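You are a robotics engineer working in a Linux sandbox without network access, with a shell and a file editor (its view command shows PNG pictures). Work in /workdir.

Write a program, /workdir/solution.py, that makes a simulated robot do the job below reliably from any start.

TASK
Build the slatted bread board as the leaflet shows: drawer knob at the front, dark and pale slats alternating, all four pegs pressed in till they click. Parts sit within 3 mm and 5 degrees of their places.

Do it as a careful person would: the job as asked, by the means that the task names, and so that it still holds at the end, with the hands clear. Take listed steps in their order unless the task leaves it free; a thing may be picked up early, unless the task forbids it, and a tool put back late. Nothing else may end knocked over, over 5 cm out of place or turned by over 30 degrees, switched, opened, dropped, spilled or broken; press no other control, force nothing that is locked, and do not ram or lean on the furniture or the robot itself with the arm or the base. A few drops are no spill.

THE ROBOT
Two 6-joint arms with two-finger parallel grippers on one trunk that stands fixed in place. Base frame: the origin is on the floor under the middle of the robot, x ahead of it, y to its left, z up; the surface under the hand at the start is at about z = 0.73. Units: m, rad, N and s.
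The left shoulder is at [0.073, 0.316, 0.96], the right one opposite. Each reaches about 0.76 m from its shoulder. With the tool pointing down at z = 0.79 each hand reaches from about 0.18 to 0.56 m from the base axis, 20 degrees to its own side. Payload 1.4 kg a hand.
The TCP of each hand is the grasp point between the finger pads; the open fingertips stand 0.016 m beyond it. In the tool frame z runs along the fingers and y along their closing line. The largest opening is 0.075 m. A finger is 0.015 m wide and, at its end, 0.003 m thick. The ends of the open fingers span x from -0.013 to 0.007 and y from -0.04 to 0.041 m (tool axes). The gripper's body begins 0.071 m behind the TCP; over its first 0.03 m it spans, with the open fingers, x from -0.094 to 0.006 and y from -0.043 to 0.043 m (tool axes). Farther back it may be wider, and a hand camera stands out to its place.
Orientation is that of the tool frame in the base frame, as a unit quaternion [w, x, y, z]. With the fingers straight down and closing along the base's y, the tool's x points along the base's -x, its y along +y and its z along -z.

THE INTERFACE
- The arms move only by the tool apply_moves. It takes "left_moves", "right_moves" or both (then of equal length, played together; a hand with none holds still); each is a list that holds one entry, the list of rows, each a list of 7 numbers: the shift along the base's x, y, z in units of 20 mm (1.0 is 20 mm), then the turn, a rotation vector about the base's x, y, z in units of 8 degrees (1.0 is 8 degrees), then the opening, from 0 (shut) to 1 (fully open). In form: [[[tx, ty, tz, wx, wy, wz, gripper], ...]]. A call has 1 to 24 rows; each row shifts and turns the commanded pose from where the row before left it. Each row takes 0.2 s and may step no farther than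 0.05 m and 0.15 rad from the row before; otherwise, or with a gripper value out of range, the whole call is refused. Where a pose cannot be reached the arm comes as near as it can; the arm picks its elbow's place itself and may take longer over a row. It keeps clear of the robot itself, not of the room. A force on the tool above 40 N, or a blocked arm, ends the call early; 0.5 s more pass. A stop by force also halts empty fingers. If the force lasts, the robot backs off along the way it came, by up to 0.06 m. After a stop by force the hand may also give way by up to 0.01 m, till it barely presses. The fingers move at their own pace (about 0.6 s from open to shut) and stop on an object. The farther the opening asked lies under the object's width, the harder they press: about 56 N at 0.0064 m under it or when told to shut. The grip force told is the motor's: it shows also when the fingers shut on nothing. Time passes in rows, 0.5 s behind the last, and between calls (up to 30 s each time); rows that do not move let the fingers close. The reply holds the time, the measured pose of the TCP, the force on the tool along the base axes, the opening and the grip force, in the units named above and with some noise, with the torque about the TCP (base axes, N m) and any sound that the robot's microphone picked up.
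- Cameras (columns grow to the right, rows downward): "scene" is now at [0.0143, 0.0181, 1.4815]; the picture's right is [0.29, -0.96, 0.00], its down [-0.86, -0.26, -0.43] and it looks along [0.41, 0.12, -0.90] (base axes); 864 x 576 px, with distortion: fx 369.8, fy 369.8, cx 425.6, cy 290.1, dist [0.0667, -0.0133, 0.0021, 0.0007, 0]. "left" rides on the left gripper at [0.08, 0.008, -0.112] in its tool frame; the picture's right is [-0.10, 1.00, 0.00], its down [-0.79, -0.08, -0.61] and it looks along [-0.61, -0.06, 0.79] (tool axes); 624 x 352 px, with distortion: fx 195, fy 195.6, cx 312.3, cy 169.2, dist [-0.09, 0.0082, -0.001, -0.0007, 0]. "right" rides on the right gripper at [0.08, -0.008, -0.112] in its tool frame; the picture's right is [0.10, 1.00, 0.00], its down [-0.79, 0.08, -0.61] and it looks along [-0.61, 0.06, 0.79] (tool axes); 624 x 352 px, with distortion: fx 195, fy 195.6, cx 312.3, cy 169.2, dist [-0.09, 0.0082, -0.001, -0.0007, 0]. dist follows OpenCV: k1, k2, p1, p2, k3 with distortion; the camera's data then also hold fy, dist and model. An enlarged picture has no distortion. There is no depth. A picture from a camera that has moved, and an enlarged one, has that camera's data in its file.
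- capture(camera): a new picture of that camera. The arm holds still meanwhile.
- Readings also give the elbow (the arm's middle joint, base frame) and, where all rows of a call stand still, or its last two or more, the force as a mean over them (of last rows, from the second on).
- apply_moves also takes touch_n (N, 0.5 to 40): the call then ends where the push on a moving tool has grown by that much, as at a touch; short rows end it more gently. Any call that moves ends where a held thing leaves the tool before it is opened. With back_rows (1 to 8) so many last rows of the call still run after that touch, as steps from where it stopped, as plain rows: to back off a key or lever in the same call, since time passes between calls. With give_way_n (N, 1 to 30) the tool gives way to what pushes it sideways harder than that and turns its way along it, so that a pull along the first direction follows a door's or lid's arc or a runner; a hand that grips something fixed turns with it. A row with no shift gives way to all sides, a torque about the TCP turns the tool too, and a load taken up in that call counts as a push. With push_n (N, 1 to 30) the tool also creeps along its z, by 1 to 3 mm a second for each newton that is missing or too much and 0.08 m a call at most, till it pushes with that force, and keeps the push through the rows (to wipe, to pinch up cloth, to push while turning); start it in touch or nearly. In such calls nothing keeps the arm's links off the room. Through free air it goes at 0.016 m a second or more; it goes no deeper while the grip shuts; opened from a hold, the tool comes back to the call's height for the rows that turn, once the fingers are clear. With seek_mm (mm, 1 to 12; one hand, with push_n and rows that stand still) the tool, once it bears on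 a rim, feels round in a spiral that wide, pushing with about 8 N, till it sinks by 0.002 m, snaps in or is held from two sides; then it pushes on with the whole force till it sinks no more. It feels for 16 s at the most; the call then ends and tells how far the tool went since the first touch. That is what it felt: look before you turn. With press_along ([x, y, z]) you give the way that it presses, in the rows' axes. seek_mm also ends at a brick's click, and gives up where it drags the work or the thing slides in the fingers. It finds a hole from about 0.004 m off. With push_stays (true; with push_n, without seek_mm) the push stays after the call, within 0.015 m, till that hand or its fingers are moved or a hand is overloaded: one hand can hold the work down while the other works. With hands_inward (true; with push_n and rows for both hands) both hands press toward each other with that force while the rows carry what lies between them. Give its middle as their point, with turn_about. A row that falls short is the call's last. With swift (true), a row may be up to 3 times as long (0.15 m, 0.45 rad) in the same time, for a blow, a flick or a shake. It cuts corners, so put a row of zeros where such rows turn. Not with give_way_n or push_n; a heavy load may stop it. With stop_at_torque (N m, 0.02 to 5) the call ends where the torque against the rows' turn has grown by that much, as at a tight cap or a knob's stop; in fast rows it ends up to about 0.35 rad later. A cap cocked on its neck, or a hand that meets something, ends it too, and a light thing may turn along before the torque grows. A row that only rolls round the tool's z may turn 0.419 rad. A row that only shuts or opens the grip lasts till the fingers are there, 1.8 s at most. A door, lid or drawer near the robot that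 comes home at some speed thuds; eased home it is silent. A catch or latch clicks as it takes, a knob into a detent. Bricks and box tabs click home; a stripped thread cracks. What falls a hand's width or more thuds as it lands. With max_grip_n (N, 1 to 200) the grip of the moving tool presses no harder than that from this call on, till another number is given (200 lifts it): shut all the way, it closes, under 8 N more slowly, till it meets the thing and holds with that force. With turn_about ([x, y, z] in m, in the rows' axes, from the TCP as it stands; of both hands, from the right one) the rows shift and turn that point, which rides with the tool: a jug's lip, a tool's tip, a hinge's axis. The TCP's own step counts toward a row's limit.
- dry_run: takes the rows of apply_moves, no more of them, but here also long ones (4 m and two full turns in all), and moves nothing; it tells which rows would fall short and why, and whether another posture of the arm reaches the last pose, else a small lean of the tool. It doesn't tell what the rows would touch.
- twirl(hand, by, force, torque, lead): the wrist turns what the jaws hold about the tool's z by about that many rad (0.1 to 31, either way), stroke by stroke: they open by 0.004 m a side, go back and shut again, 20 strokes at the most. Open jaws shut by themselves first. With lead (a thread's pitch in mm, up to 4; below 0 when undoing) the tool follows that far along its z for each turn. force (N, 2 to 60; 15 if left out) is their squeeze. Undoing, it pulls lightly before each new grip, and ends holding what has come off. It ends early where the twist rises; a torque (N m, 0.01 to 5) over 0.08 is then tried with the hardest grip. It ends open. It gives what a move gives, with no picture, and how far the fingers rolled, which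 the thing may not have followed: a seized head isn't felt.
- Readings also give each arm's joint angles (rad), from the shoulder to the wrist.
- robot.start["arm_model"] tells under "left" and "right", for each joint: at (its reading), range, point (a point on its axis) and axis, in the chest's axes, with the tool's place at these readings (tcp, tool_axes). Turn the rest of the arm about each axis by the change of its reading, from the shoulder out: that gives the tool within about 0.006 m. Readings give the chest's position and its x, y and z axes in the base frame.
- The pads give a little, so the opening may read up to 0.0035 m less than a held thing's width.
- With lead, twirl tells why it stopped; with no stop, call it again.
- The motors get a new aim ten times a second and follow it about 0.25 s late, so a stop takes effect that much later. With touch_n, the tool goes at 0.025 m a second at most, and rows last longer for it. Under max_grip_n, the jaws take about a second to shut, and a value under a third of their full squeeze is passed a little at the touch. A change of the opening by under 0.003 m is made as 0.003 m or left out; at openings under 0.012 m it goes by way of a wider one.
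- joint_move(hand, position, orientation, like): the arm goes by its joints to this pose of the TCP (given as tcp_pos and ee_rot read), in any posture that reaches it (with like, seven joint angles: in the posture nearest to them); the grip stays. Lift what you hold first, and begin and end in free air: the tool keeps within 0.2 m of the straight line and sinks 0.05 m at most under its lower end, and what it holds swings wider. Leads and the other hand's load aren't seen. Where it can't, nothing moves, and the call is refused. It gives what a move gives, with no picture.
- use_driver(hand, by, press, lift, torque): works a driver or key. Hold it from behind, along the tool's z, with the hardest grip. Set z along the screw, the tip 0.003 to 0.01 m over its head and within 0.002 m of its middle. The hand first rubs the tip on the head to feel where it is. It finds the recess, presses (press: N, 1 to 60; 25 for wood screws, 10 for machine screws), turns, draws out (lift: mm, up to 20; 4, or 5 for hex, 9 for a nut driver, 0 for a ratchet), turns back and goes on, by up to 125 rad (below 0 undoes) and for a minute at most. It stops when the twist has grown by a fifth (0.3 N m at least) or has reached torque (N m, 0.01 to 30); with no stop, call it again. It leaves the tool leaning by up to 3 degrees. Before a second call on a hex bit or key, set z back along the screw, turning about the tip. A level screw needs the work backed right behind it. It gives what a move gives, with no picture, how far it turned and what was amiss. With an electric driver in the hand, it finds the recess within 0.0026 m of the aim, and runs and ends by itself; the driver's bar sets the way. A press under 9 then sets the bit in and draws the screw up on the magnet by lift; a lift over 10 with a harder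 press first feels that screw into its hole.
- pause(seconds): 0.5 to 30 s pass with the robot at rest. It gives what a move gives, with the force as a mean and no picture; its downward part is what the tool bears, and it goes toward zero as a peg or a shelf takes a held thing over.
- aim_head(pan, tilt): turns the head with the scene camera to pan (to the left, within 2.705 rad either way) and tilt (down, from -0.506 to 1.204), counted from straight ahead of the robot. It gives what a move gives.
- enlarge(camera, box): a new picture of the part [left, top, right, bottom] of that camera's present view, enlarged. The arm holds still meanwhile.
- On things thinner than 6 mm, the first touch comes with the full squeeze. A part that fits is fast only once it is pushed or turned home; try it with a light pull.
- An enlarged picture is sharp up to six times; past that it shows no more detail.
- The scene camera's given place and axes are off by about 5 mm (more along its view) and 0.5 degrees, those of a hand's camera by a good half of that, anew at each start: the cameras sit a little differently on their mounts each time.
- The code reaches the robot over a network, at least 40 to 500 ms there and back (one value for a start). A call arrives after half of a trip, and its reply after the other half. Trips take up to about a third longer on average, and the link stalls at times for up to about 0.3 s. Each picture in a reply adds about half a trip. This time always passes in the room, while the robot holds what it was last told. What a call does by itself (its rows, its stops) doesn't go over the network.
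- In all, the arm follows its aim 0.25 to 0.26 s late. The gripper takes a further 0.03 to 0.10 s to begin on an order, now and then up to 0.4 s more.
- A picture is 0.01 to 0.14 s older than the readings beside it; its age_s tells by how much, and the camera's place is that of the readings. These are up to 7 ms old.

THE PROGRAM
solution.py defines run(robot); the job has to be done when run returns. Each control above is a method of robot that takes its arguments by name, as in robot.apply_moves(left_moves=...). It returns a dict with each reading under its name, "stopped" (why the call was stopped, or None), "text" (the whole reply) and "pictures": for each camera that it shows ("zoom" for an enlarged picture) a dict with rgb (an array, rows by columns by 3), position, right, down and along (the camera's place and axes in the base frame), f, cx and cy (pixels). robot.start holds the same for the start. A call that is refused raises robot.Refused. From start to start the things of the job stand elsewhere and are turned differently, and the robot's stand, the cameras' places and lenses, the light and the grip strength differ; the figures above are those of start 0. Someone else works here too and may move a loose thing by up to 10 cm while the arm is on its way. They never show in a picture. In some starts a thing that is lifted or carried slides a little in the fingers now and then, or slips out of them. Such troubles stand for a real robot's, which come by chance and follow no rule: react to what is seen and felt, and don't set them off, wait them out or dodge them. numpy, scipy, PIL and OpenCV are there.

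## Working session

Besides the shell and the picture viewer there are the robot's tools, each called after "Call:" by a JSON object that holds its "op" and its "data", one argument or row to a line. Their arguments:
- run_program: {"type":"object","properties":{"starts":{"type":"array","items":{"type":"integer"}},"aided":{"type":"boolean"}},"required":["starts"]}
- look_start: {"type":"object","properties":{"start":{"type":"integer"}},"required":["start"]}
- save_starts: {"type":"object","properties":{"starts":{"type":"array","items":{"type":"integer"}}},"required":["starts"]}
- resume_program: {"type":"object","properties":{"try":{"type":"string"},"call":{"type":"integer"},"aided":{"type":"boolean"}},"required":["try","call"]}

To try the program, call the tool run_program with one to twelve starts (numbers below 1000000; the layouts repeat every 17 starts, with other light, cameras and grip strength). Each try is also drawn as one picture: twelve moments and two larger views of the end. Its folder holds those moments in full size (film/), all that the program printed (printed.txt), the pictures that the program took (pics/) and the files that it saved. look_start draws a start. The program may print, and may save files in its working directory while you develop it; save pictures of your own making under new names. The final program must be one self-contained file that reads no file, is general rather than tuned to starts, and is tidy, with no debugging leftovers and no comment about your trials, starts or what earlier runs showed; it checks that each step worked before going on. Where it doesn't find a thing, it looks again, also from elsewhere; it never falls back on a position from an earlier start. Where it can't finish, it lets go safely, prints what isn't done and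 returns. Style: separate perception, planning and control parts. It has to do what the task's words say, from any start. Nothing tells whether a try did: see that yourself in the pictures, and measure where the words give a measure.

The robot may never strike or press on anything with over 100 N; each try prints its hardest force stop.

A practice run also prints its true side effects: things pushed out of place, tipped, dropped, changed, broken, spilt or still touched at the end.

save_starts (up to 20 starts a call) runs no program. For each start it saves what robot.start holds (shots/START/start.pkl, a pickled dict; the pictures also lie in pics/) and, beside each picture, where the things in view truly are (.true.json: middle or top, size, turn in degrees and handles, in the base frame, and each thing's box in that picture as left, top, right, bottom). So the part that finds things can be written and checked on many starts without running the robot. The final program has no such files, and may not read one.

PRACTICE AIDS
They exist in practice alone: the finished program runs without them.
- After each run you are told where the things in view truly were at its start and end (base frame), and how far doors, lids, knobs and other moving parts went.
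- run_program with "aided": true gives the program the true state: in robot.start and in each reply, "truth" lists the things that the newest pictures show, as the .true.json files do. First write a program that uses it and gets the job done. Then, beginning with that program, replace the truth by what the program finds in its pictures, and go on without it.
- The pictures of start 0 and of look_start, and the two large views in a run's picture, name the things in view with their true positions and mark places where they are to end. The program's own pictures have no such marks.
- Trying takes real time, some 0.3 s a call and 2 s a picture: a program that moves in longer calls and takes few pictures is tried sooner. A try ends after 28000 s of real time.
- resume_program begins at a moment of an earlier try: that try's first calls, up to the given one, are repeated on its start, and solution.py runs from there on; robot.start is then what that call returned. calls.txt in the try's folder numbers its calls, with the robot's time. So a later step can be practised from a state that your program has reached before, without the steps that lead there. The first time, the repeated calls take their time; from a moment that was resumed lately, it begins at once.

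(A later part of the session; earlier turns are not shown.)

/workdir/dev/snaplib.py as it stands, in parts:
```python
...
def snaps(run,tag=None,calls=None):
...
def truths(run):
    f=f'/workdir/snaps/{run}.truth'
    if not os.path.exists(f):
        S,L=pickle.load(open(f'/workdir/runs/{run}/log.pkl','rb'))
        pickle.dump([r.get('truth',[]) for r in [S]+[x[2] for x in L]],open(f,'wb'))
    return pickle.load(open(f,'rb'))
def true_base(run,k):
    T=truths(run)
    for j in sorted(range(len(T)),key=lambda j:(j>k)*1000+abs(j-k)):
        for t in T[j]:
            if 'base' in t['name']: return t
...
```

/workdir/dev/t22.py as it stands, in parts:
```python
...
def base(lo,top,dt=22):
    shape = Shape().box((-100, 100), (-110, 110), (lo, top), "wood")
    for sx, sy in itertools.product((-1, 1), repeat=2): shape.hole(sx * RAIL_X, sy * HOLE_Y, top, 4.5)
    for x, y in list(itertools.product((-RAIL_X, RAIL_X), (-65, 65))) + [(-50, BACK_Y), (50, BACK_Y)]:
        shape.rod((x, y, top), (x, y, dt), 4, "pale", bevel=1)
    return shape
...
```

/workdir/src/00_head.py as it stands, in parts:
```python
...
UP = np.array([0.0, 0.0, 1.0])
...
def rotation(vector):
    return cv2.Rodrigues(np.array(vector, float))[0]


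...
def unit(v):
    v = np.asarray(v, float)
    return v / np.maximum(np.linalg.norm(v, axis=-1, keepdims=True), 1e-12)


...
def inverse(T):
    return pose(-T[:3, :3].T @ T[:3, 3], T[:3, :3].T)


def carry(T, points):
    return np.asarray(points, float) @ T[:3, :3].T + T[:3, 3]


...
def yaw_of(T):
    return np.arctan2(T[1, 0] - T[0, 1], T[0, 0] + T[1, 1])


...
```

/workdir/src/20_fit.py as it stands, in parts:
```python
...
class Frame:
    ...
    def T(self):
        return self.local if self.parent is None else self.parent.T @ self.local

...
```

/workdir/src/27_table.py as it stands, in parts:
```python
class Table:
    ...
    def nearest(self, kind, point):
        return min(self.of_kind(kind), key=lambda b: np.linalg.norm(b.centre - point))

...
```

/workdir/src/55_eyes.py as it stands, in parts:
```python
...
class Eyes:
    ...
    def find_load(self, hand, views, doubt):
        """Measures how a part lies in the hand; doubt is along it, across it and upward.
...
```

```bash
cd /workdir/dev; grep -h "peck" ../runs/013_start{52,56,57,60,64,65,66}/notes.txt | cut -c1-110; grep -E "MOVE|SETBACK|check|gate 2" ../runs/013_start63/notes.txt | awk '$1>=230' | cut -c1-120 | head -40
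```

```text
475 669 peck [0. 0. 0.] hole [-1.9 -0.6] peg [-0.2  0.4] 0.35 ray [ 5.  -4.5]
502 702 peck [0. 0. 0.] hole [ 2.2 -1.5] peg [-1.5 -0.5] 1.47 ray [4.6 3.4]
511 710 peck [0. 0. 0.] hole [1.  1.5] peg [-0.7 -0.8] 1.06 ray [4.7 3.5]
540 744 peck [0. 0. 0.] hole [-2.6  0.9] peg [-0.4  1. ] 0.99 ray [ 3.5 -4.6]
583 803 peck [0. 0. 0.] hole [-4.9 -0.4] peg [0.6 1.1] 0.38 ray [ 2.7 -8.4]
462 675 peck [0. 0. 0.] hole [ 0.6 -2.3] peg [-1.4  1.4] 1.22 ray [ 6.  -5.2]
490 714 peck [0. 0. 0.] hole [-0.5 -1.7] peg [-1.5  0.8] 1.60 ray [ 4.3 -4. ]
497 720 peck [0. 0. 0.] hole [0.5 0.6] peg [-2.5  1.2] 2.50 ray [ 4.5 -4. ]
528 761 peck [0. 0. 0.] hole [-1.9  0.1] peg [-0.   1.8] 1.58 ray [-1.2 -6.3]
573 826 peck [0. 0. 0.] hole [0.5 0.8] peg [0.1 0.2] 0.08 ray [-4.6 -7.9]
442 730 peck [0. 0. 0.] hole [-3.2 -2.8] peg [-4.5  4. ] 2.50 ray [ 5.3 -5.2]
472 775 peck [0. 0. 0.] hole [-0.9 -2.6] peg [-4.3  0.8] 2.50 ray [ 5.8 -0.6]
480 785 peck [0. 0. 0.] hole [ 0.5 -0. ] peg [-0.7  0.7] 0.80 ray [ 5.6 -0.5]
509 826 peck [0. 0. 0.] hole [-2.   1.4] peg [0.8 0.7] 0.99 ray [-4.4 -4.3]
556 904 peck [0. 0. 0.] hole [-3.7  0.6] peg [ 0.6 -0.5] -0.31 ray [ 2.6 -8.4]
420 636 peck [0. 0. 0.] hole [-1.  -2.5] peg [-2.3  1.5] 2.28 ray [ 5.7 -3.6]
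447 673 peck [0. 0. 0.] hole [ 0.5 -2.1] peg [-3.5 -0.7] 2.50 ray [5.6 0.8]
453 679 peck [0. 0. 0.] hole [1.2 0.3] peg [-0.4  0. ] 0.44 ray [5.5 0.8]
481 717 peck [0. 0. 0.] hole [-0.8  0.3] peg [-0.1 -0.4] -0.34 ray [ 1.9 -5.4]
489 725 peck [0. 0. 0.] hole [-1.3 -0.3] peg [0.4 0.1] -0.04 ray [ 1.8 -5.4]
496 732 peck [1.6 0.  0. ] hole [-1.4 -0.5] peg [0.2 0.9] 0.79 ray [ 1.8 -5.5]
541 799 peck [0. 0. 0.] hole [-6.8  1. ] peg [0.5 1.6] 0.80 ray [-3.  -8.2]
506 774 peck [0. 0. 0.] hole [-1.3 -0.6] peg [0.9 1. ] -0.83 ray [4.3 6.6]
535 816 peck [0. 0. 0.] hole [-1.1 -1.3] peg [-0.5  0.2] 0.45 ray [ 5.8 -2.1]
563 854 peck [0. 0. 0.] hole [-1.1  0.3] peg [0.4 0.2] 0.27 ray [-2.2 -6.3]
594 893 peck [0. 0. 0.] hole [1.2 0.3] peg [-0.1  0.5] 0.28 ray [ 5.5 -4.7]
529 802 peck [0. 0. 0.] hole [-2.1 -1.2] peg [ 0.1 -0.4] -0.28 ray [ 4.7 -4.8]
561 838 peck [0. 0. 0.] hole [-1.  -1.4] peg [-2.9 -0.6] 2.50 ray [5.3 2.4]
589 874 peck [0. 0. 0.] hole [-2.3  0.4] peg [-0.   0.8] 0.63 ray [ 3.3 -4.7]
621 916 peck [0. 0. 0.] hole [-0.8 -0.4] peg [-0.5 -0.1] 0.32 ray [ 4.7 -3.5]
513 698 peck [0. 0. 0.] hole [0.3 0. ] peg [-2.3  1.9] 1.68 ray [ 6.1 -5.4]
521 704 peck [0. 0. 0.] hole [ 0.2 -0.1] peg [-2.5  2. ] 1.89 ray [ 6.  -5.4]
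550 744 peck [0. 0. 0.] hole [-2.   1.1] peg [-0.   1.3] -0.29 ray [7.2 5.7]
596 804 peck [0. 0. 0.] hole [-1.7  1. ] peg [-0.1  0.3] 0.08 ray [-6.  -6.7]
643 868 peck [0. 0. 0.] hole [-0.6 -0.2] peg [-0.2 -0.6] -0.16 ray [ 4.2 -7.9]
243 429 gate 2.30 [-0.6 -3.2  1.2 -1.  -3.2  2.6 -0.9 -3.3  2.4]
255 450 gate 2.60 [-0.5 -2.3  1.1 -1.1 -2.3  1.9 -1.1 -2.4  1.8]
257 455 MOVE dark slat 5 left 0.04 0 False w 12.00 p 0.00
279 498 gate 2.30 [ 0.8 -1.2 -0.9  0.9 -1.1 -0.1  1.  -1.2 -0.2]
281 502 MOVE dark slat 3 left 0.04 0 False w 12.00 p 0.00
302 545 gate 2.30 [ 0.2 -0.9  1.1  0.3 -0.9  0.8  0.4 -0.8  0.9]
304 550 MOVE dark slat 1 left 0.04 0 False w 12.00 p 0.00
322 586 gate 2.30 [ 0.4 -1.7 -0.7  0.5 -1.7 -0.2  0.5 -1.6 -0.6]
326 596 check drawer 0.73 [0.1 0.3 0.3]
326 596 check dark 0.99 [-2.   1.1  1.2]
326 596 check dark 0.98 [ 0.  -1.  -0.2]
326 596 check dark 0.97 [-0.1 -0.   0. ]
326 596 check dark 0.95 [-0.1  0.  -0.2]
326 596 SETBACK a part isn't in its place
330 596 check drawer 0.73 [ 0.5 -0.1 -0. ]
330 596 MOVE dark slat 7 left 2.01 0 False w 12.00 p 10.00
351 640 gate 2.30 [ 0.2 -3.2  0.2 -0.5 -3.2  1.3 -0.5 -3.3  1.5]
355 649 check drawer 0.73 [-0.5  0.3 -0. ]
355 649 check dark 0.94 [-2.2 -0.7  1.3]
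355 649 SETBACK a part isn't in its place
359 649 check drawer 0.73 [ 0.6 -0.1 -0.1]
359 649 MOVE dark slat 7 left 6.56 8 False w 12.00 p 5.00
379 694 gate 2.30 [-0.2 -0.   2.1 -0.6 -0.   1.9 -0.6  0.   1.9]
383 705 check drawer 0.73 [-0.4  0.1 -0. ]
383 705 check dark 0.97 [-2.6  1.   1.6]
383 705 SETBACK a part isn't in its place
387 705 check drawer 0.74 [ 0.4 -0.1  0. ]
387 705 MOVE dark slat 7 left 5.46 8 False w 12.00 p 5.00
407 747 gate 2.30 [-0.1 -1.5  0.3 -0.7 -1.5  0.4 -0.7 -1.5  0.4]
411 757 check drawer 0.73 [ 0.2  0.2 -0.3]
411 757 check dark 0.96 [-2.  -0.6  1.2]
411 757 SETBACK a part isn't in its place
```

```bash
cd /workdir/dev; cat > t86.py <<'E'
# pecks: model against truth, in the base frame
from snaplib import *
def tb(s,k,name,near):
    B=true_base(s.run,k); T=truths(s.run)
    R=rotation(UP*s.yaw)
    c=[((np.array(t['centre'])-np.r_[B['centre'][:2],0.73])@R*1e3,t) for t in T[k] if t['name']==name]
    return min(c,key=lambda x:np.linalg.norm(x[0][:2]-near),default=(None,None))
def true_yaw(run,k,guess):
    """base yaw from all seated parts"""
    num=den=0
    for j in range(max(k-30,0),k):
        B=true_base(run,j); R=rotation(UP*guess)
        for t in truths(run)[j]:
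            p=(np.array(t['centre'])-B['centre'])@R*1e3
            if t['name']=='notched rail' and abs(abs(p[0])-88)<4: num+=p[1]*p[0]; den+=p[0]**2
            if t['name']=='back rail' and abs(p[1]-102)<4: num-=0.5*p[0]*p[1]; den+=0.5*p[1]**2
    y=guess+num/max(den,1); return (y+guess)/2
if __name__=='__main__':
  for run in sys.argv[1:]:
    notes=open(f'/workdir/runs/{run}/notes.txt').read().split('\n'); ks=[int(l.split()[0]) for l in notes if ' peck ' in l]
    for s in snaps(run,'find_load',ks):
        hand,views,doubt=s.args; peg=hand.load; base=s.table.base; s.yaw=true_yaw(run,s.k,yaw_of(base.T))
        s.eyes.find_load(hand,views,doubt); P=inverse(base.T)@peg.T; c=carry(P,(0,0,0.031))*1e3
        keeper=s.table.nearest('keeper',peg.centre); hs=[carry(keeper.local,(0,e*0.098,0))*1e3 for e in(1,-1)]; h=min(hs,key=lambda x:np.linalg.norm(x-c))
        nom=np.sign(c[:2])*(88,98); p,t=tb(s,s.k,'locking peg',nom)
        kg=min([int(l.split()[0]) for l in notes if ' gate ' in l and int(l.split()[0])>s.k]+[s.k+9]); p2,t2=tb(s,kg,'locking peg',nom)
        if p is None or np.linalg.norm(p[:2]-nom)>20: continue
        ray=unit(peg.T[:3,3]-hand.camera.T[:3,3])@base.T[:3,:3]
        print(run[-2:],s.k,'%+d%+d'%tuple(np.sign(nom)),'ray',(ray[:2]*10).round(),'hole',(h[:2]-nom).round(1),'model',np.r_[c[:2]-nom,c[2]-79].round(1),'t%.0f'%np.degrees(np.arccos(P[2,2])),'| true',np.r_[p[:2]-nom,p[2]-79].round(1),'t%d'%t['tilt'],'| dip',np.r_[p2[:2]-nom,p2[2]-79].round(1),'t%d'%t2['tilt'])
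E
sleep 420; cat ../tmp/s1.txt ../tmp/s2.txt | grep 013; for r in 55 59 64 65 52; do [ -f ../snaps/013_start$r.pkl ] && python t86.py 013_start$r; done
```

```text
013_start55 448 626 626
013_start63 292 411 411
013_start52 446 666 666
013_start56 444 659 659
013_start57 431 639 639
013_start51 84 139 139
013_start59 448 637 637
013_start64 449 676 676
013_start65 463 709 709
013_start66 475 732 732
55 563 +1+1 ray [3. 5.] hole [ 0.1 -0.3] model [1.2 1.8 3.1] t4 | true [-2.3  0.5  3. ] t1 | dip [-2.3  1.5  0. ] t2
55 571 +1+1 ray [3. 5.] hole [-0.3 -0.1] model [0.3 1.4 2.5] t4 | true [-3.3  0.5  1. ] t3 | dip [-2.2  2.5  0. ] t4
55 580 +1+1 ray [3. 5.] hole [-0.6  0.7] model [0.9 3.8 3.3] t5 | true [-2.2  3.5  0. ] t5 | dip [ 0.8  6.5 -1. ] t10
55 589 +1+1 ray [3. 5.] hole [2.1 0.8] model [ 4.7  5.4 -0. ] t5 | true [ 1.8  4.5 -6. ] t11 | dip [ 1.8  4.5 -7. ] t12
55 598 +1+1 ray [3. 4.] hole [2.9 1.4] model [2.4 2.  0.6] t5 | true [ 1.8  4.5 -7. ] t13 | dip [-226.8 -142.6    2. ] t53
59 526 +1+1 ray [4. 6.] hole [-3.  -0.7] model [-1.9 -0.   3.4] tnan | true [-3.6  0.4  3. ] t0 | dip [-0.6  0.4 -6. ] t1
59 559 -1+1 ray [0. 6.] hole [-0.7 -2.5] model [0.1 0.1 2.9] tnan | true [ 0.5 -2.3  3. ] t0 | dip [2.5 0.7 0. ] t1
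59 567 -1+1 ray [0. 6.] hole [ 0.7 -0.1] model [1.5 3.1 2.4] t2 | true [2.5 0.7 2. ] t1 | dip [2.5 1.7 0. ] t4
59 575 -1+1 ray [0. 5.] hole [1.  0.1] model [1.7 2.9 3.4] tnan | true [2.5 2.7 0. ] t4 | dip [3.4 3.7 0. ] t6
59 584 -1+1 ray [0. 5.] hole [1.5 0.3] model [2.1 2.1 4.7] tnan | true [3.4 3.7 0. ] t6 | dip [ 2.3  9.7 -1. ] t18
64 506 +1+1 ray [-6.  5.] hole [-1.3 -0.6] model [-0.4 -1.3  1.6] tnan | true [-0.3 -0.7 -1. ] t2 | dip [ 1.7 -1.8 -7. ] t2
64 535 -1+1 ray [2. 6.] hole [-1.1 -1.3] model [-0.6 -0.5  2.3] t3 | true [-0.6 -0.8  2. ] t0 | dip [-0.6 -0.8 -8. ] t0
65 529 +1+1 ray [5. 5.] hole [-2.1 -1.2] model [-1.8 -0.5  3.4] t2 | true [-2.3  0.4  3. ] t1 | dip [-1.3 -0.6 -5. ] t1
65 561 -1+1 ray [-2.  5.] hole [-1.  -1.4] model [-1.4  1.3  3. ] tnan | true [-1.4 -0.4  3. ] t1 | dip [ -0.4   0.6 -10. ] t2
52 475 +1+1 ray [5. 5.] hole [-1.9 -0.6] model [-1.4 -0.1  3.1] tnan | true [-3.4 -1.   3. ] t0 | dip [-1.4 -1.1 -8. ] t0
52 502 -1+1 ray [-3.  5.] hole [ 2.2 -1.5] model [1.5 0.3 2.6] tnan | true [ 0.4 -1.8  4. ] t0 | dip [-0.5  0.3  0. ] t1
52 511 -1+1 ray [-3.  5.] hole [1.  1.5] model [0.2 1.7 1.6] tnan | true [-0.5  0.3  2. ] t1 | dip [-1.6 -1.7 -6. ] t0/workdir/dev/t86.py:29: RuntimeWarning: invalid value encountered in arccos
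  print(run[-2:],s.k,'%+d%+d'%tuple(np.sign(nom)),'ray',(ray[:2]*10).round(),'hole',(h[:2]-nom).round(1),'model',np.r_[c[:2]-nom,c[2]-79].round(1),'t%.0f'%np.degrees(np.arccos(P[2,2])),'| true',np.r_[p[:2]-nom,p[2]-79].round(1),'t%d'%t['tilt'],'| dip',np.r_[p2[:2]-nom,p2[2]-79].round(1),'t%d'%t2['tilt'])
/workdir/dev/t86.py:29: RuntimeWarning: invalid value encountered in arccos
  print(run[-2:],s.k,'%+d%+d'%tuple(np.sign(nom)),'ray',(ray[:2]*10).round(),'hole',(h[:2]-nom).round(1),'model',np.r_[c[:2]-nom,c[2]-79].round(1),'t%.0f'%np.degrees(np.arccos(P[2,2])),'| true',np.r_[p[:2]-nom,p[2]-79].round(1),'t%d'%t['tilt'],'| dip',np.r_[p2[:2]-nom,p2[2]-79].round(1),'t%d'%t2['tilt'])
/workdir/dev/t86.py:29: RuntimeWarning: invalid value encountered in arccos
  print(run[-2:],s.k,'%+d%+d'%tuple(np.sign(nom)),'ray',(ray[:2]*10).round(),'hole',(h[:2]-nom).round(1),'model',np.r_[c[:2]-nom,c[2]-79].round(1),'t%.0f'%np.degrees(np.arccos(P[2,2])),'| true',np.r_[p[:2]-nom,p[2]-79].round(1),'t%d'%t['tilt'],'| dip',np.r_[p2[:2]-nom,p2[2]-79].round(1),'t%d'%t2['tilt'])
/workdir/dev/t86.py:29: RuntimeWarning: invalid value encountered in arccos
  print(run[-2:],s.k,'%+d%+d'%tuple(np.sign(nom)),'ray',(ray[:2]*10).round(),'hole',(h[:2]-nom).round(1),'model',np.r_[c[:2]-nom,c[2]-79].round(1),'t%.0f'%np.degrees(np.arccos(P[2,2])),'| true',np.r_[p[:2]-nom,p[2]-79].round(1),'t%d'%t['tilt'],'| dip',np.r_[p2[:2]-nom,p2[2]-79].round(1),'t%d'%t2['tilt'])
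```

```bash
cd /workdir && ls src dev && wc -l src/* && cat src/60_skills.py
```

```text
dev:
_e.py
_t.py
e1.py
e2.py
e3.py
ed.py
exp_common.py
geo1.py
geo2.py
lib.py
mock.py
pics.py
replay.py
short.py
snap.py
snaplib.py
t1.py
t10.py
t11.py
t12.py
t13.py
t14.py
t15.py
t16.py
t17.py
t18.py
t19.py
t2.py
t20.py
t21.py
t22.py
t23.py
t24.py
t25.py
t26.py
t27.py
t28.py
t29.py
t3.py
t30.py
t31.py
t32.py
t33.py
t34.py
t35.py
t36.py
t37.py
t38.py
t39.py
t4.py
t40.py
t41.py
t42.py
t43.py
t44.py
t45.py
t46.py
t47.py
t48.py
t49.py
t5.py
t50.py
t51.py
t52.py
t53.py
t54.py
t55.py
t56.py
t57.py
t58.py
t59.py
t6.py
t60.py
t61.py
t62.py
t63.py
t64.py
t65.py
t66.py
t67.py
t68.py
t69.py
t7.py
t70.py
t71.py
t72.py
t73.py
t8.py
t80.py
t81.py
t82.py
t83.py
t84.py
t85.py
t86.py
t9.py
tail.py

src:
00_head.py
10_shapes.py
20_fit.py
25_find.py
27_table.py
30_arm.py
40_plan.py
50_control.py
55_eyes.py
60_skills.py
70_job.py
   106 src/00_head.py
   174 src/10_shapes.py
   343 src/20_fit.py
   329 src/25_find.py
    73 src/27_table.py
   132 src/30_arm.py
   389 src/40_plan.py
   163 src/50_control.py
   292 src/55_eyes.py
   463 src/60_skills.py
   263 src/70_job.py
  2727 total
# ---------------------------------------------------------------------------
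# Control: taking, fitting, sliding and pressing parts
# ---------------------------------------------------------------------------

PARKING = {"left": (0.45, -0.5, 1.45, 1.25, 0, 0), "right": (0, -0.5, 1.45, 1.25, 0, 0)}
TOOL_DOWN = turn(y=np.pi)
DOWNWARD = np.r_[-UP, 0, 0, 0]
CARRIED = spread((0.4, 0.3, 0.8), (0.4, 0.9, 0.4))
PRESSES = (12, 17, 20, 20, 22, 22, 24, 24, 26, 26, 26, 26)  # N
PECKS = np.array([(0, 0, 0), (0, 0, 0), (1.6, 0, 0), (-1.6, 0, 0), (0, 1.6, 0), (0, -1.6, 0)]) * MM

# A gate is a rim that a part has to pass, with the way through it and the height under which
# the part is through (both heights in mm over its seat). Each stage gives the place of the
# part's lowest corner (mm across, along and over the rim), how far the part is tipped toward
# that corner (degrees along and across) and how far it is swung about its middle. The corner
# goes in first and slides up to the walls, which then guide the rest.
Gate = namedtuple("Gate", "rim stages through")
END_FIRST = [(0, -2.5, 2, 2.5, 0, 0), (0, -2.5, -6, 2.5, 0, 0), (0, 2.5, -6, 2.5, 0, 0),
             (0, 2.5, -7, 0, 0, 0), (0, 0.5, -11, 0, 0, 0)]
SIDE_FIRST = [(-3, -4, 3, 4, 0, 0), (-3, -4, -7, 4, 0, 0), (-3, 5, -7, 4, 0, 0),
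              (-3, 5, -8, 0, 0, 0), (-3, 1, -14, 0, 0, 0)]
CORNER_FIRST = [(-2.5, -2.5, 1.5, 3, 16, 0), (-2.5, -2.5, -4, 3, 16, 0), (0, 4.5, -4.5, 3, 16, 0),
                (-2.5, 3.5, -4.5, 3, 16, 0), (-2.5, 2, -5, -0.7, 16, 0), (3.5, 2, -5.5, -0.5, 16, 0),
                (3.5, 2.5, -6.5, 0, 14, 1.2), (3.5, 2.5, -7, 0, 11, -1.2), (3, 2, -7.5, 0, 7, 1.2),
                (3, 2, -8, 0, 3, -1.2), (1, 1, -9, 0, 0, 0), (0, 0, -13.5, 0, 0, 0)]
RIM_FIRST = [(-2.2, 0, 1.5, 0, 14, 0), (-2.2, 0, -3, 0, 14, 0), (3.5, 0, -3, 0, 14, 0),
             (3.5, 2, -3.5, 0, 12, 0), (3.5, -2, -4, 0, 9, 0), (2.5, 1.5, -4.5, 0, 5, 0),
             (1.5, -1, -5, 0, 2, 0), (0, 0, -7.5, 0, 0, 0)]


def straight(depth):
    return [(0, 0, 1.5, 0, 0, 0), (0, 0, -depth, 0, 0, 0)]


PEG_SET = 30
HOLD_OFF = 14 * MM
ONTO_DOWELS = Gate(DOWEL_HEIGHT, straight(DOWEL_HEIGHT + 1.5), 2.5)
INTO_NOTCHES = Gate(NOTCH_DEPTH, CORNER_FIRST, 2.3)
GATES = {
    "rail": [ONTO_DOWELS],
    "back": [Gate(RAIL_HEIGHT, END_FIRST, RAIL_HEIGHT - 6.5), ONTO_DOWELS],
    "drawer": [Gate(RAIL_HEIGHT, SIDE_FIRST, RAIL_HEIGHT - 8), Gate(0, straight(2), 4)],
    "dark": [INTO_NOTCHES],
    "pale": [INTO_NOTCHES],
    "keeper": [Gate(0, [(0, 0, 5, 0, 0, 0), (0, 0, 0, 0, 0, 0)], 7)],
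}
THROUGH_KEEPER = Gate(KEEPER_TOP - PEG_SET, RIM_FIRST, KEEPER_TOP - PEG_SET - 3.8)
INTO_HOLDER = Gate(HOLDER_HEIGHT - 12, RIM_FIRST, HOLDER_HEIGHT - 12 - 3.8)

# One gate on a part's way, with the body that has the gate and the part's seat in that body's frame
Leg = namedtuple("Leg", "host seat gate")


def ends_of(part):
    """The middles of the two ends of a part's underside, or a peg's tip, in its own frame."""
    if part.kind == "peg":
        return np.zeros((1, 3))
    low, high = part.shape.bounds
    along = np.abs(GRIPS[part.kind].site[:3, 1]) * (high - low) / 2
    return (low + high) / 2 * (1, 1, 0) + np.array([-along, along])


def miss_of(part, goal):
    """How far a part's ends are from their places at a goal, in the room's axes."""
    return carry(part.T, ends_of(part)) - carry(goal, ends_of(part))


class Skills:
    def __init__(self, hands, table, eyes, planner):
        self.hands, self.table, self.eyes, self.planner = hands, table, eyes, planner
        self.attempt = None

    def travel(self, hand, goal):
        hand.follow(self.planner.route(hand, goal))

    def park(self, hand):
        if not hand.parked:
            self.travel(hand, hand.model.true(hand.model.kinematics.forward(np.array(PARKING[hand.side]))))
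            hand.parked = True

    def engage(self, hand):
        """Clears the other arm away, and trues this one up if that is still to do."""
        for other in self.hands:
            if other is not hand:
                self.park(other)
        if hand.calibrated:
            return
        side = 1 if hand.side == "left" else -1
        x, y, _ = self.table.base.centre
        hand.opening = FULL_OPENING
        for shift, z, yaw in ((0.05, 0.87, 0), (0.1, 0.85, -50)):
            goal = flat_pose(min(x - 0.07, 0.42), y + side * shift, z, side * yaw * DEG) @ TOOL_DOWN
            while hand.model.room(goal) < 0.1:
                goal = shifted(goal, 0.01 * unit(hand.model.kinematics.foot - goal[:3, 3]) * (1, 1, 0))
            self.travel(hand, goal)
            self.eyes.look(hand)
            if not hand.calibrated and self.eyes.find_fingers(hand):
                hand.calibrated = True
                self.eyes.look(hand)

    def withdraw(self, hand):
        """From wherever a step was broken off: puts back what the hand holds, and parks it."""
        if hand.parked:
            return
        hand.relax()
        if not hand.load and hand.opening == 0 and hand.width > 3 * MM:
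            hand.set_opening(min(hand.width + 6 * MM, FULL_OPENING))
        if hand.frame.T[2, 3] < TABLE_Z + 0.12:
            hand.play(paced([hand.aim, shifted(hand.aim, UP * 35 * MM)], 12 * MM))
        if hand.load:
            self.put_down(hand, self.planner.rest_for(hand))
        self.park(hand)

    def release(self, hand):
        """The last resort: lowers the load onto whatever is under it, and lets go."""
        part = hand.load
        if not part:
            return
        others = [b for b in self.table.obstacles() if b is not part]
        points = carry(part.T, SKINS[part.kind])
        drop = (points[:, 2] - heights(others, points[:, :2])).min()
        hand.trace([shifted(hand.aim, UP * -max(drop, 0))])
        self.let_go(hand, None)

    def search(self, kind):
        """Looks over the table from above the mats and the board, till a loose part of a kind is found."""
        table = self.table
        places = [body.centre for body in table.of_kind("mat", "base")]
        for (x, y, _), heading in itertools.product(places, (70, -70)):
            T = flat_pose(min(x, 0.45), y, 0.9, heading * DEG) @ TOOL_DOWN
            hand = max(self.hands, key=lambda h: h.model.room(T))
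            if hand.model.room(T) > 0:
                self.engage(hand)
                self.travel(hand, T)
                self.eyes.search(hand)
                if table.loose(kind):
                    return
        raise Setback("no %s was found" % kind)

    # -- taking -------------------------------------------------------------

    def grip(self, move):
        """Looks at a part from above it, goes down round it and shuts the fingers."""
        hand, part, planner, eyes = move.hand, move.part, self.planner, self.eyes
        self.engage(hand)
        T = planner.rolled(part, move.grasp, move.roll)
        self.attempt = hand, T
        hand.opening = planner.opening_for(part, T, move.width) or move.width + LETTING_GO
        self.travel(hand, shifted(T, UP * HOVER))
        low = part.corners[:, 2].max() + 5 * MM - carry(T, (0, 0, TIP))[2]
        subject = part.chain()[-1]
        level = subject.kind == "peg" or np.abs(subject.T[2, :3]).max() > 0.9999
        for height, shift in ((low, 3), (0, 1)):
            view = eyes.look(hand)
            doubt = leeway(subject, shift, 0.6 * shift) if level else spread(shift, 0.5 * shift)
            if not eyes.find_part(hand, view, subject, doubt, () if level else eyes.tiles):
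                part.misses += 1
                raise Setback("the %s isn't where it was" % part.kind)
            if height:
                eyes.mind_neighbours(hand, view)
            T = planner.rolled(part, move.grasp, move.roll)
            hand.go(shifted(T, UP * height), 12 * MM)
        hand.settle(T, PADS[None, :3, 3], 1.2 * MM, 2)
        hand.set_opening(0.0)
        note("shut", hand.width / MM, offset(T, hand.frame.T) / spread(1, 1))
        if not -3.5 * MM < hand.width - move.width < 2.5 * MM:
            part.misses += 1
            raise Setback("the fingers missed the %s" % part.kind)
        part.misses = 0

    def take(self, move):
        hand, part = move.hand, move.part
        self.grip(move)
        part.ride_on(hand.frame)
        part.local = self.squared(part, move.grasp)
        hand.load, hand.load_width = part, move.width
        start = hand.aim
        free = shifted(start, UP * (32 if part.kind == "peg" else 10) * MM)
        hand.follow([[start, free], [free, shifted(start, UP * HOVER)]], 14 * MM)
        doubt = spread((2, 0.6, 1.2), (1 + abs(move.roll) / 3, 1.2, 0.6))
        self.eyes.find_load(hand, [self.eyes.look(hand)], doubt)

    @staticmethod
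    def squared(part, grasp):
        """A part's pose in the hand once the pads have squared it up."""
        change = offset(PADS, part.local @ grasp @ PADS)
        if part.kind == "peg":
            change[3:] = 0
        return PADS @ nudge(change * (1, 0, 1, 0, 1, 0)) @ inverse(PADS) @ inverse(grasp)

    # -- putting ------------------------------------------------------------

    def bring(self, hand, T, tolerance, tries):
        """Holds the load at a pose in free air."""
        part = hand.load
        hand.settle(T @ inverse(part.local), carry(part.local, ends_of(part)), tolerance, tries)

    def lead(self, hand, poses, step=3 * MM):
        hand.trace([T @ inverse(hand.load.local) for T in poses], step)

    def let_go(self, hand, parent):
        part = hand.load
        part.ride_on(parent)
        hand.load = None
        hand.set_opening(hand.load_width + LETTING_GO)
        rise = max(part.corners[:, 2].max() + 8 * MM - carry(hand.frame.T, (0, 0, TIP))[2], 15 * MM)
        hand.go(shifted(hand.aim, UP * rise), 10 * MM)
        return part

    def put_down(self, hand, rest):
        part = hand.load
        self.attempt = hand, rest @ inverse(part.local)
        if part.kind == "peg" and rest[2, 2] > 0.9:
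            return self.put_in_holder(hand, rest)
        above = shifted(rest, UP * 22 * MM)
        self.travel(hand, above @ inverse(part.local))
        self.eyes.find_load(hand, [self.eyes.look(hand)], CARRIED)
        self.bring(hand, above, 1.5 * MM, 2)
        down = shifted(rest, UP * -2 * MM) @ inverse(part.local)
        hand.play(paced([hand.aim, down], 5 * MM, ease=False), touch_n=10)
        self.let_go(hand, None).put(rest)

    def put_in_holder(self, hand, rest):
        holder = self.table.nearest("holder", rest[:3, 3])
        self.insert(hand, [Leg(holder, pose(UP * 12 * MM, inverse(holder.T) @ rest), INTO_HOLDER)])
        self.let_go(hand, None).put(rest)

    def put_in(self, hand, seat):
        """Fits the load to the board and lets go of it."""
        part, base = hand.load, self.table.base
        self.attempt = hand, base.T @ seat @ inverse(part.local)
        if part.kind == "peg":
            self.set_peg(hand, seat)
        else:
            self.insert(hand, [Leg(base, seat, gate) for gate in GATES[part.kind]])
        self.let_go(hand, base)
        part.local = seat.copy()
        if part.kind == "peg":
            self.eyes.find_depth(part, [self.eyes.look(hand, without=[part])], hand.bodies)

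    def set_peg(self, hand, seat):
        """Leads a peg through the keeper, which lies loose and slides with it, into the rail."""
        keeper = self.table.nearest("keeper", (self.table.base.T @ seat)[:3, 3])
        over_hole = inverse(keeper.local) @ seat
        over_hole[:2, 3] = 0, np.sign(over_hole[1, 3]) * HOLE_Y * MM
        leg = Leg(keeper, over_hole, THROUGH_KEEPER)
        keeper.trusted = False
        try:
            self.insert(hand, [leg], lambda: self.peck(hand, leg, seat))
        finally:
            keeper.trusted = True
        far_hole = carry(keeper.local, -over_hole[:3, 3] * (1, 1, 0))
        along = (seat[:3, 3] - far_hole) * np.sign(over_hole[1, 3])
        keeper.local = flat_pose(*seat[:2, 3], RAIL_TOP * MM, np.arctan2(-along[0], along[1])) @ pose(
            -over_hole[:3, 3] * (1, 1, 0))

    def peck(self, hand, leg, seat):
        """With a peg in the keeper's hole: draws that over the rail's, and dips till the peg sinks.

        The keeper shows where the peg is better than the peg does, since its height is known.
        """
        peg, base, keeper = hand.load, self.table.base, leg.host
        rail_top = (RAIL_TOP - PEG_SET) * MM
        poised = shifted(seat, UP * (rail_top + 3 * MM))
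        for aside in PECKS:
            self.bring(hand, base.T @ poised, MM, 2)
            self.sight(hand, keeper, True)
            tip = peg.T[:3, 3]
            miss, ray = (keeper.T @ leg.seat)[:2, 3] - tip[:2], unit(tip - hand.camera.T[:3, 3])
            rise = np.clip(ray[2] * (miss @ ray[:2]) / (ray[:2] @ ray[:2] + 0.15), -2.5 * MM, 2.5 * MM)
            note("peck", aside / MM, "hole", (keeper.local @ leg.seat)[:2, 3] / MM - seat[:2, 3] / MM, "peg", miss / MM, rise / MM, "ray", ray[:2] * 10)
            if np.linalg.norm(miss) > 7 * MM:
                break
            peg.put(shifted(peg.T, np.r_[miss, rise]))
            self.bring(hand, base.T @ shifted(poised, aside), 0.6 * MM, 3)
            self.lead(hand, [base.T @ shifted(poised, aside - UP * 10.5 * MM)], 2.5 * MM)
            if self.is_below(hand, base.T @ seat, rail_top - 3 * MM):
                self.lead(hand, [base.T @ shifted(seat, UP * -MM)])
                return True
        return False

    def insert(self, hand, legs, finish=lambda: True):
        """Brings the load through its gates to its seat, with a fresh start if it bears on a rim."""
        part, first = hand.load, legs[0]
        for attempt in range(4):
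            ways = [self.way_in(hand, leg, attempt if leg is first else 0) for leg in legs]
            self.line_up(hand, first, ways[0], attempt > 0)
            if all(self.pass_gate(hand, *pair, attempt) for pair in zip(legs, ways)) and finish():
                return
            height = miss_of(part, first.host.T @ first.seat)[:, 2].min()
            hand.trace([shifted(hand.aim, UP * ((first.gate.rim + 17) * MM - height))], 6 * MM)
        raise Setback("the %s didn't go in" % part.kind)

    def way_in(self, hand, leg, attempt):
        """The load's poses at the stages of a gate, in the seat's frame.

        The end at the hand's camera goes first. Later attempts take another corner and a wider sweep.
        """
        part, grasp, goal = hand.load, inverse(hand.load.local), leg.host.T @ leg.seat
        stages = np.array(leg.gate.stages, float) * np.r_[np.full(2, 1.4 if attempt > 1 else 1), 1, 1, 1, 1]
        if part.kind == "peg":
            heading = np.arctan2(-grasp[0, 1], grasp[1, 1])
            corners = [(turn(z=heading + k * np.pi / 2), np.array([4 * MM, 0, 0]), 1, 1) for k in (0, 2, 1, 3)]
        else:
            axes = pose(R=GRIPS[part.kind].site)
            half = np.abs(carry(inverse(axes), part.shape.corners)).max(0)
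            end = np.sign(carry(inverse(part.T @ axes), hand.camera.T[:3, 3])[1])
            corners = [(axes, half * (side, end, 0), side, end) for side in ((1, -1) if stages[0, 4] else (1,))]
        options = []
        for k, (axes, corner, side, end) in enumerate(corners):
            way = np.array([axes @ pose(corner + np.array([side * across, end * along, leg.gate.rim + up]) * MM)
                            @ turn(x=-end * pitch * DEG) @ turn(y=side * roll * DEG) @ pose(-corner)
                            @ turn(z=swing * DEG) @ inverse(axes)
                            for across, along, up, pitch, roll, swing in stages])
            room = hand.model.room(goal @ np.array([shifted(way[0], UP * HOLD_OFF), *way]) @ grasp).min()
            fits = room > 0 and self.planner.clear(goal @ way[len(way) // 3] @ grasp, hand.load_width, [part])
            merit = min(room, 0.15) - 0.06 * (k > 1) - 0.03 * (goal @ way[0] @ grasp)[2, 2]
            options.append((fits and room > 0.05, fits, merit, way))
        options.sort(key=lambda option: option[:3], reverse=True)
        return options[attempt % max(sum(option[0] for option in options), 1)][-1]

    def line_up(self, hand, leg, way, again):
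        """Holds the load over its first gate and measures both from there."""
        part = hand.load
        T = shifted(leg.host.T @ leg.seat @ way[0], UP * HOLD_OFF)
        if np.linalg.norm(offset(part.T, T)[:3]) < 40 * MM and miss_of(part, T)[:, 2].min() > -5 * MM and (
                np.linalg.norm(offset(part.T, T)[3:]) < 35 * DEG):
            hand.go(T @ inverse(part.local), 15 * MM)
        else:
            self.travel(hand, T @ inverse(part.local))
        self.sight(hand, leg.host, False, 6 * MM * (again and part.kind != "peg"))

    def sight(self, hand, host, close, slid=0.0):
        """Measures the load, which may have slid along itself, and what it is to go into."""
        part, base, eyes, box = hand.load, self.table.base, self.eyes, WIDE_VIEW
        if close:
            ends = carry(part.T, ends_of(part))
            near = ends[np.linalg.norm(ends - hand.camera.T[:3, 3], axis=1).argmin()]
            if part.kind == "drawer":
                near = near + part.T[:3, :3] @ (0, -0.08, 0)
            around = np.array(list(itertools.product((-0.02, 0.02), (-0.02, 0.02), (-0.015, 0.015))))
            box = eyes.close_box(hand, np.vstack([near + around, hand.frame.T[:3, 3]]))
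        view, found = eyes.look(hand, box), True
        if host is base or (base in host.chain() and not close):
            found = eyes.find_part(hand, view, base, leeway(base, 0.7, 0.15) if close else leeway(base, 2, 0.5))
        from_above = eyes.second_view(hand)
        if not (found or from_above):
            raise Setback("the base isn't where it was")
        if host is not base and not any(eyes.find_part(hand, view, host, leeway(host, *doubt))
                                        for doubt in ((2, 0.5), (6, 2.5))):
            raise Setback("the %s isn't where it was" % host.kind)
        doubt = CARRIED * (2 if part.kind == "peg" else 1) + (slid, 0, 0, 0, 0, 0)
        if not eyes.find_load(hand, [view] + from_above, doubt):
            raise Setback("the %s has shifted in the fingers" % part.kind)

    def pass_gate(self, hand, leg, way, attempt):
        """Leads the load through a gate; at a plain one it also feels about for the opening."""
        part, (host, seat, gate) = hand.load, leg
        self.bring(hand, shifted(host.T @ seat @ way[0], UP * 2.5 * MM), 1.2 * MM, 2)
        self.sight(hand, host, True)
        way = host.T @ seat @ way
        self.bring(hand, way[0], 0.6 * MM, 3)
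        note("aimed", miss_of(part, way[0]) / MM)
        self.lead(hand, way[1:], 2.5 * MM)
        through = (gate.through + 0.3 * attempt) * MM
        if self.is_below(hand, host.T @ seat, through):
            return True
        if len(way) > 2 or not gate.rim:
            return False
        touching = shifted(way[0], UP * -4.5 * MM)
        middle = carry(touching, ends_of(part)).mean(0)
        self.lead(hand, [pose(middle + radius * np.array([np.cos(a), np.sin(a), 0]))
                         @ turn(z=radius / 0.15 * np.sin(2.5 * a)) @ pose(-middle) @ touching
                         for a, radius in zip(np.arange(36) * np.pi / 3, np.linspace(1.5, 4.5, 36) * MM)]
                  + [touching, way[-1]], 5 * MM)
        return self.is_below(hand, host.T @ seat, through)

    def is_below(self, hand, goal, height):
        """Whether the load is seen to have sunk to some height over a goal.

        The soft arm's readings hide much of a blockage, and a bar pivots between the pads:
        so it is judged by a picture, and near the grip.
        """
        part = hand.load
        note("felt", miss_of(part, goal) / MM)
        self.eyes.look(hand, bent=True)
        points = np.zeros((1, 3))
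        if part.kind != "peg":
            along, gripped = GRIPS[part.kind].site[:3, 1], (inverse(part.local) @ PADS)[:3, 3]
            points = np.array([gripped - 0.04 * along, gripped + 0.04 * along, points[0]])
        miss = carry(part.T, points) - carry(goal, points)
        note("gate", height / MM, miss / MM)
        return miss[:, 2].max() < height and np.linalg.norm(miss[:, :2], axis=1).max() < 8 * MM

    # -- sliding and pressing -------------------------------------------------

    def slide(self, move, body, goal, tolerance):
        """Grips a part and slides the body that it belongs to over what it rests on.

        The soft arm is led by the pull that the step before took, but never leans on the body.
        """
        hand, kinematics, pads = move.hand, move.hand.model.kinematics, PADS[:3, 3]
        self.grip(move)
        level, hold = body.T[2, 3], inverse(body.T) @ hand.frame.T
        gripped, way = carry(hold, pads) * (1, 1, 0), offset(body.T, goal)
        for _ in range(int(np.linalg.norm(way[:2]) / (12 * MM) + abs(way[5]) / (5 * DEG)) + 14):
            pull = kinematics.wrench(hand.frame.T, hand.aim, pads)
            note("slid", way / spread(1, 1), pull[:3], pull[3:] * 10, hand.reply[hand.side + "_wrist_force"])
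            if np.linalg.norm(way[:2]) + 0.1 * abs(way[5]) < tolerance:
                break
            if np.abs(offset(hand.frame.T, hand.aim)[3:]).max() > 22 * DEG:
                raise Setback("the %s doesn't slide" % body.kind)
            pull[2] = -1.5
            share = 1 / max(np.linalg.norm(way[:2]) / (12 * MM) + abs(way[5]) / (5 * DEG), 1)
            hand.trace([kinematics.aim_for(between(body.T, goal, share) @ hold, pull, pads)], 6 * MM)
            x, y, _ = carry(hand.frame.T, pads)
            body.put(flat_pose(x, y, level, yaw_of(hand.frame.T @ inverse(hold))) @ pose(-gripped))
            way = offset(body.T, goal)
        hand.trace([shifted(body.T @ hold, UP * -MM)])
        hand.set_opening(move.width + 2 * LETTING_GO)
        hand.go(shifted(hand.aim, UP * HOVER), 15 * MM)

    def press(self, peg):
        """Presses a peg's head with the shut fingertips till it clicks; tells if it did.

        A peg that leans jams, so the fingertips are watched and steered to stay over its hole.
        """
        base, eyes = self.table.base, self.eyes
        peg.local[2, 3] = PEG_SET * MM
        hand, T = self.planner.press_for(peg)
        self.attempt, hold = (hand, T), inverse(peg.T) @ T
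        self.engage(hand)
        hand.opening = 0.0
        self.travel(hand, shifted(T, UP * 25 * MM))
        for height in (11 * MM, 6 * MM):
            eyes.find_part(hand, eyes.look(hand, without=[peg]), base, leeway(base, 2, 0.5))
            hand.settle(shifted(peg.T @ hold, UP * height), FINGERTIP[None], 0.8 * MM, 3)
        T, aside, depth = peg.T @ hold, np.zeros(2), PEG_SET * MM
        head = carry(T, FINGERTIP)
        note("press", hand.side, hand.model.kinematics.joints(T))
        hand.play([hand.aim] * 12, push_n=4, press_along=[0, 0, -1])
        for force in PRESSES:
            felt = carry(hand.frame.T, FINGERTIP) - head
            eyes.look(hand, without=[peg], bent=True)
            seen = carry(hand.frame.T, FINGERTIP) - head
            note("pressing", force, "felt", felt / MM, "seen", seen / MM, "aside", aside / MM, hand.reply[hand.side + "_wrist_force"])
            if np.linalg.norm(seen[:2]) > 8 * MM:
                break
            aside, depth = np.clip(aside - 1.5 * seen[:2], -12 * MM, 12 * MM), PEG_SET * MM + seen[2]
            touching = shifted(T, (*aside, felt[2]))
            hand.trace([hand.model.kinematics.aim_for(touching, force * DOWNWARD, FINGERTIP)], 4 * MM)
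            if hand.heard_click():
                depth = PEG_Z * MM
                break
        hand.relax()
        hand.go(shifted(hand.aim, UP * 25 * MM), 10 * MM)
        peg.local[2, 3] = depth
        if depth < (PEG_Z + 1) * MM:
            return True
        hand.mishaps.append(T)
        return False
```

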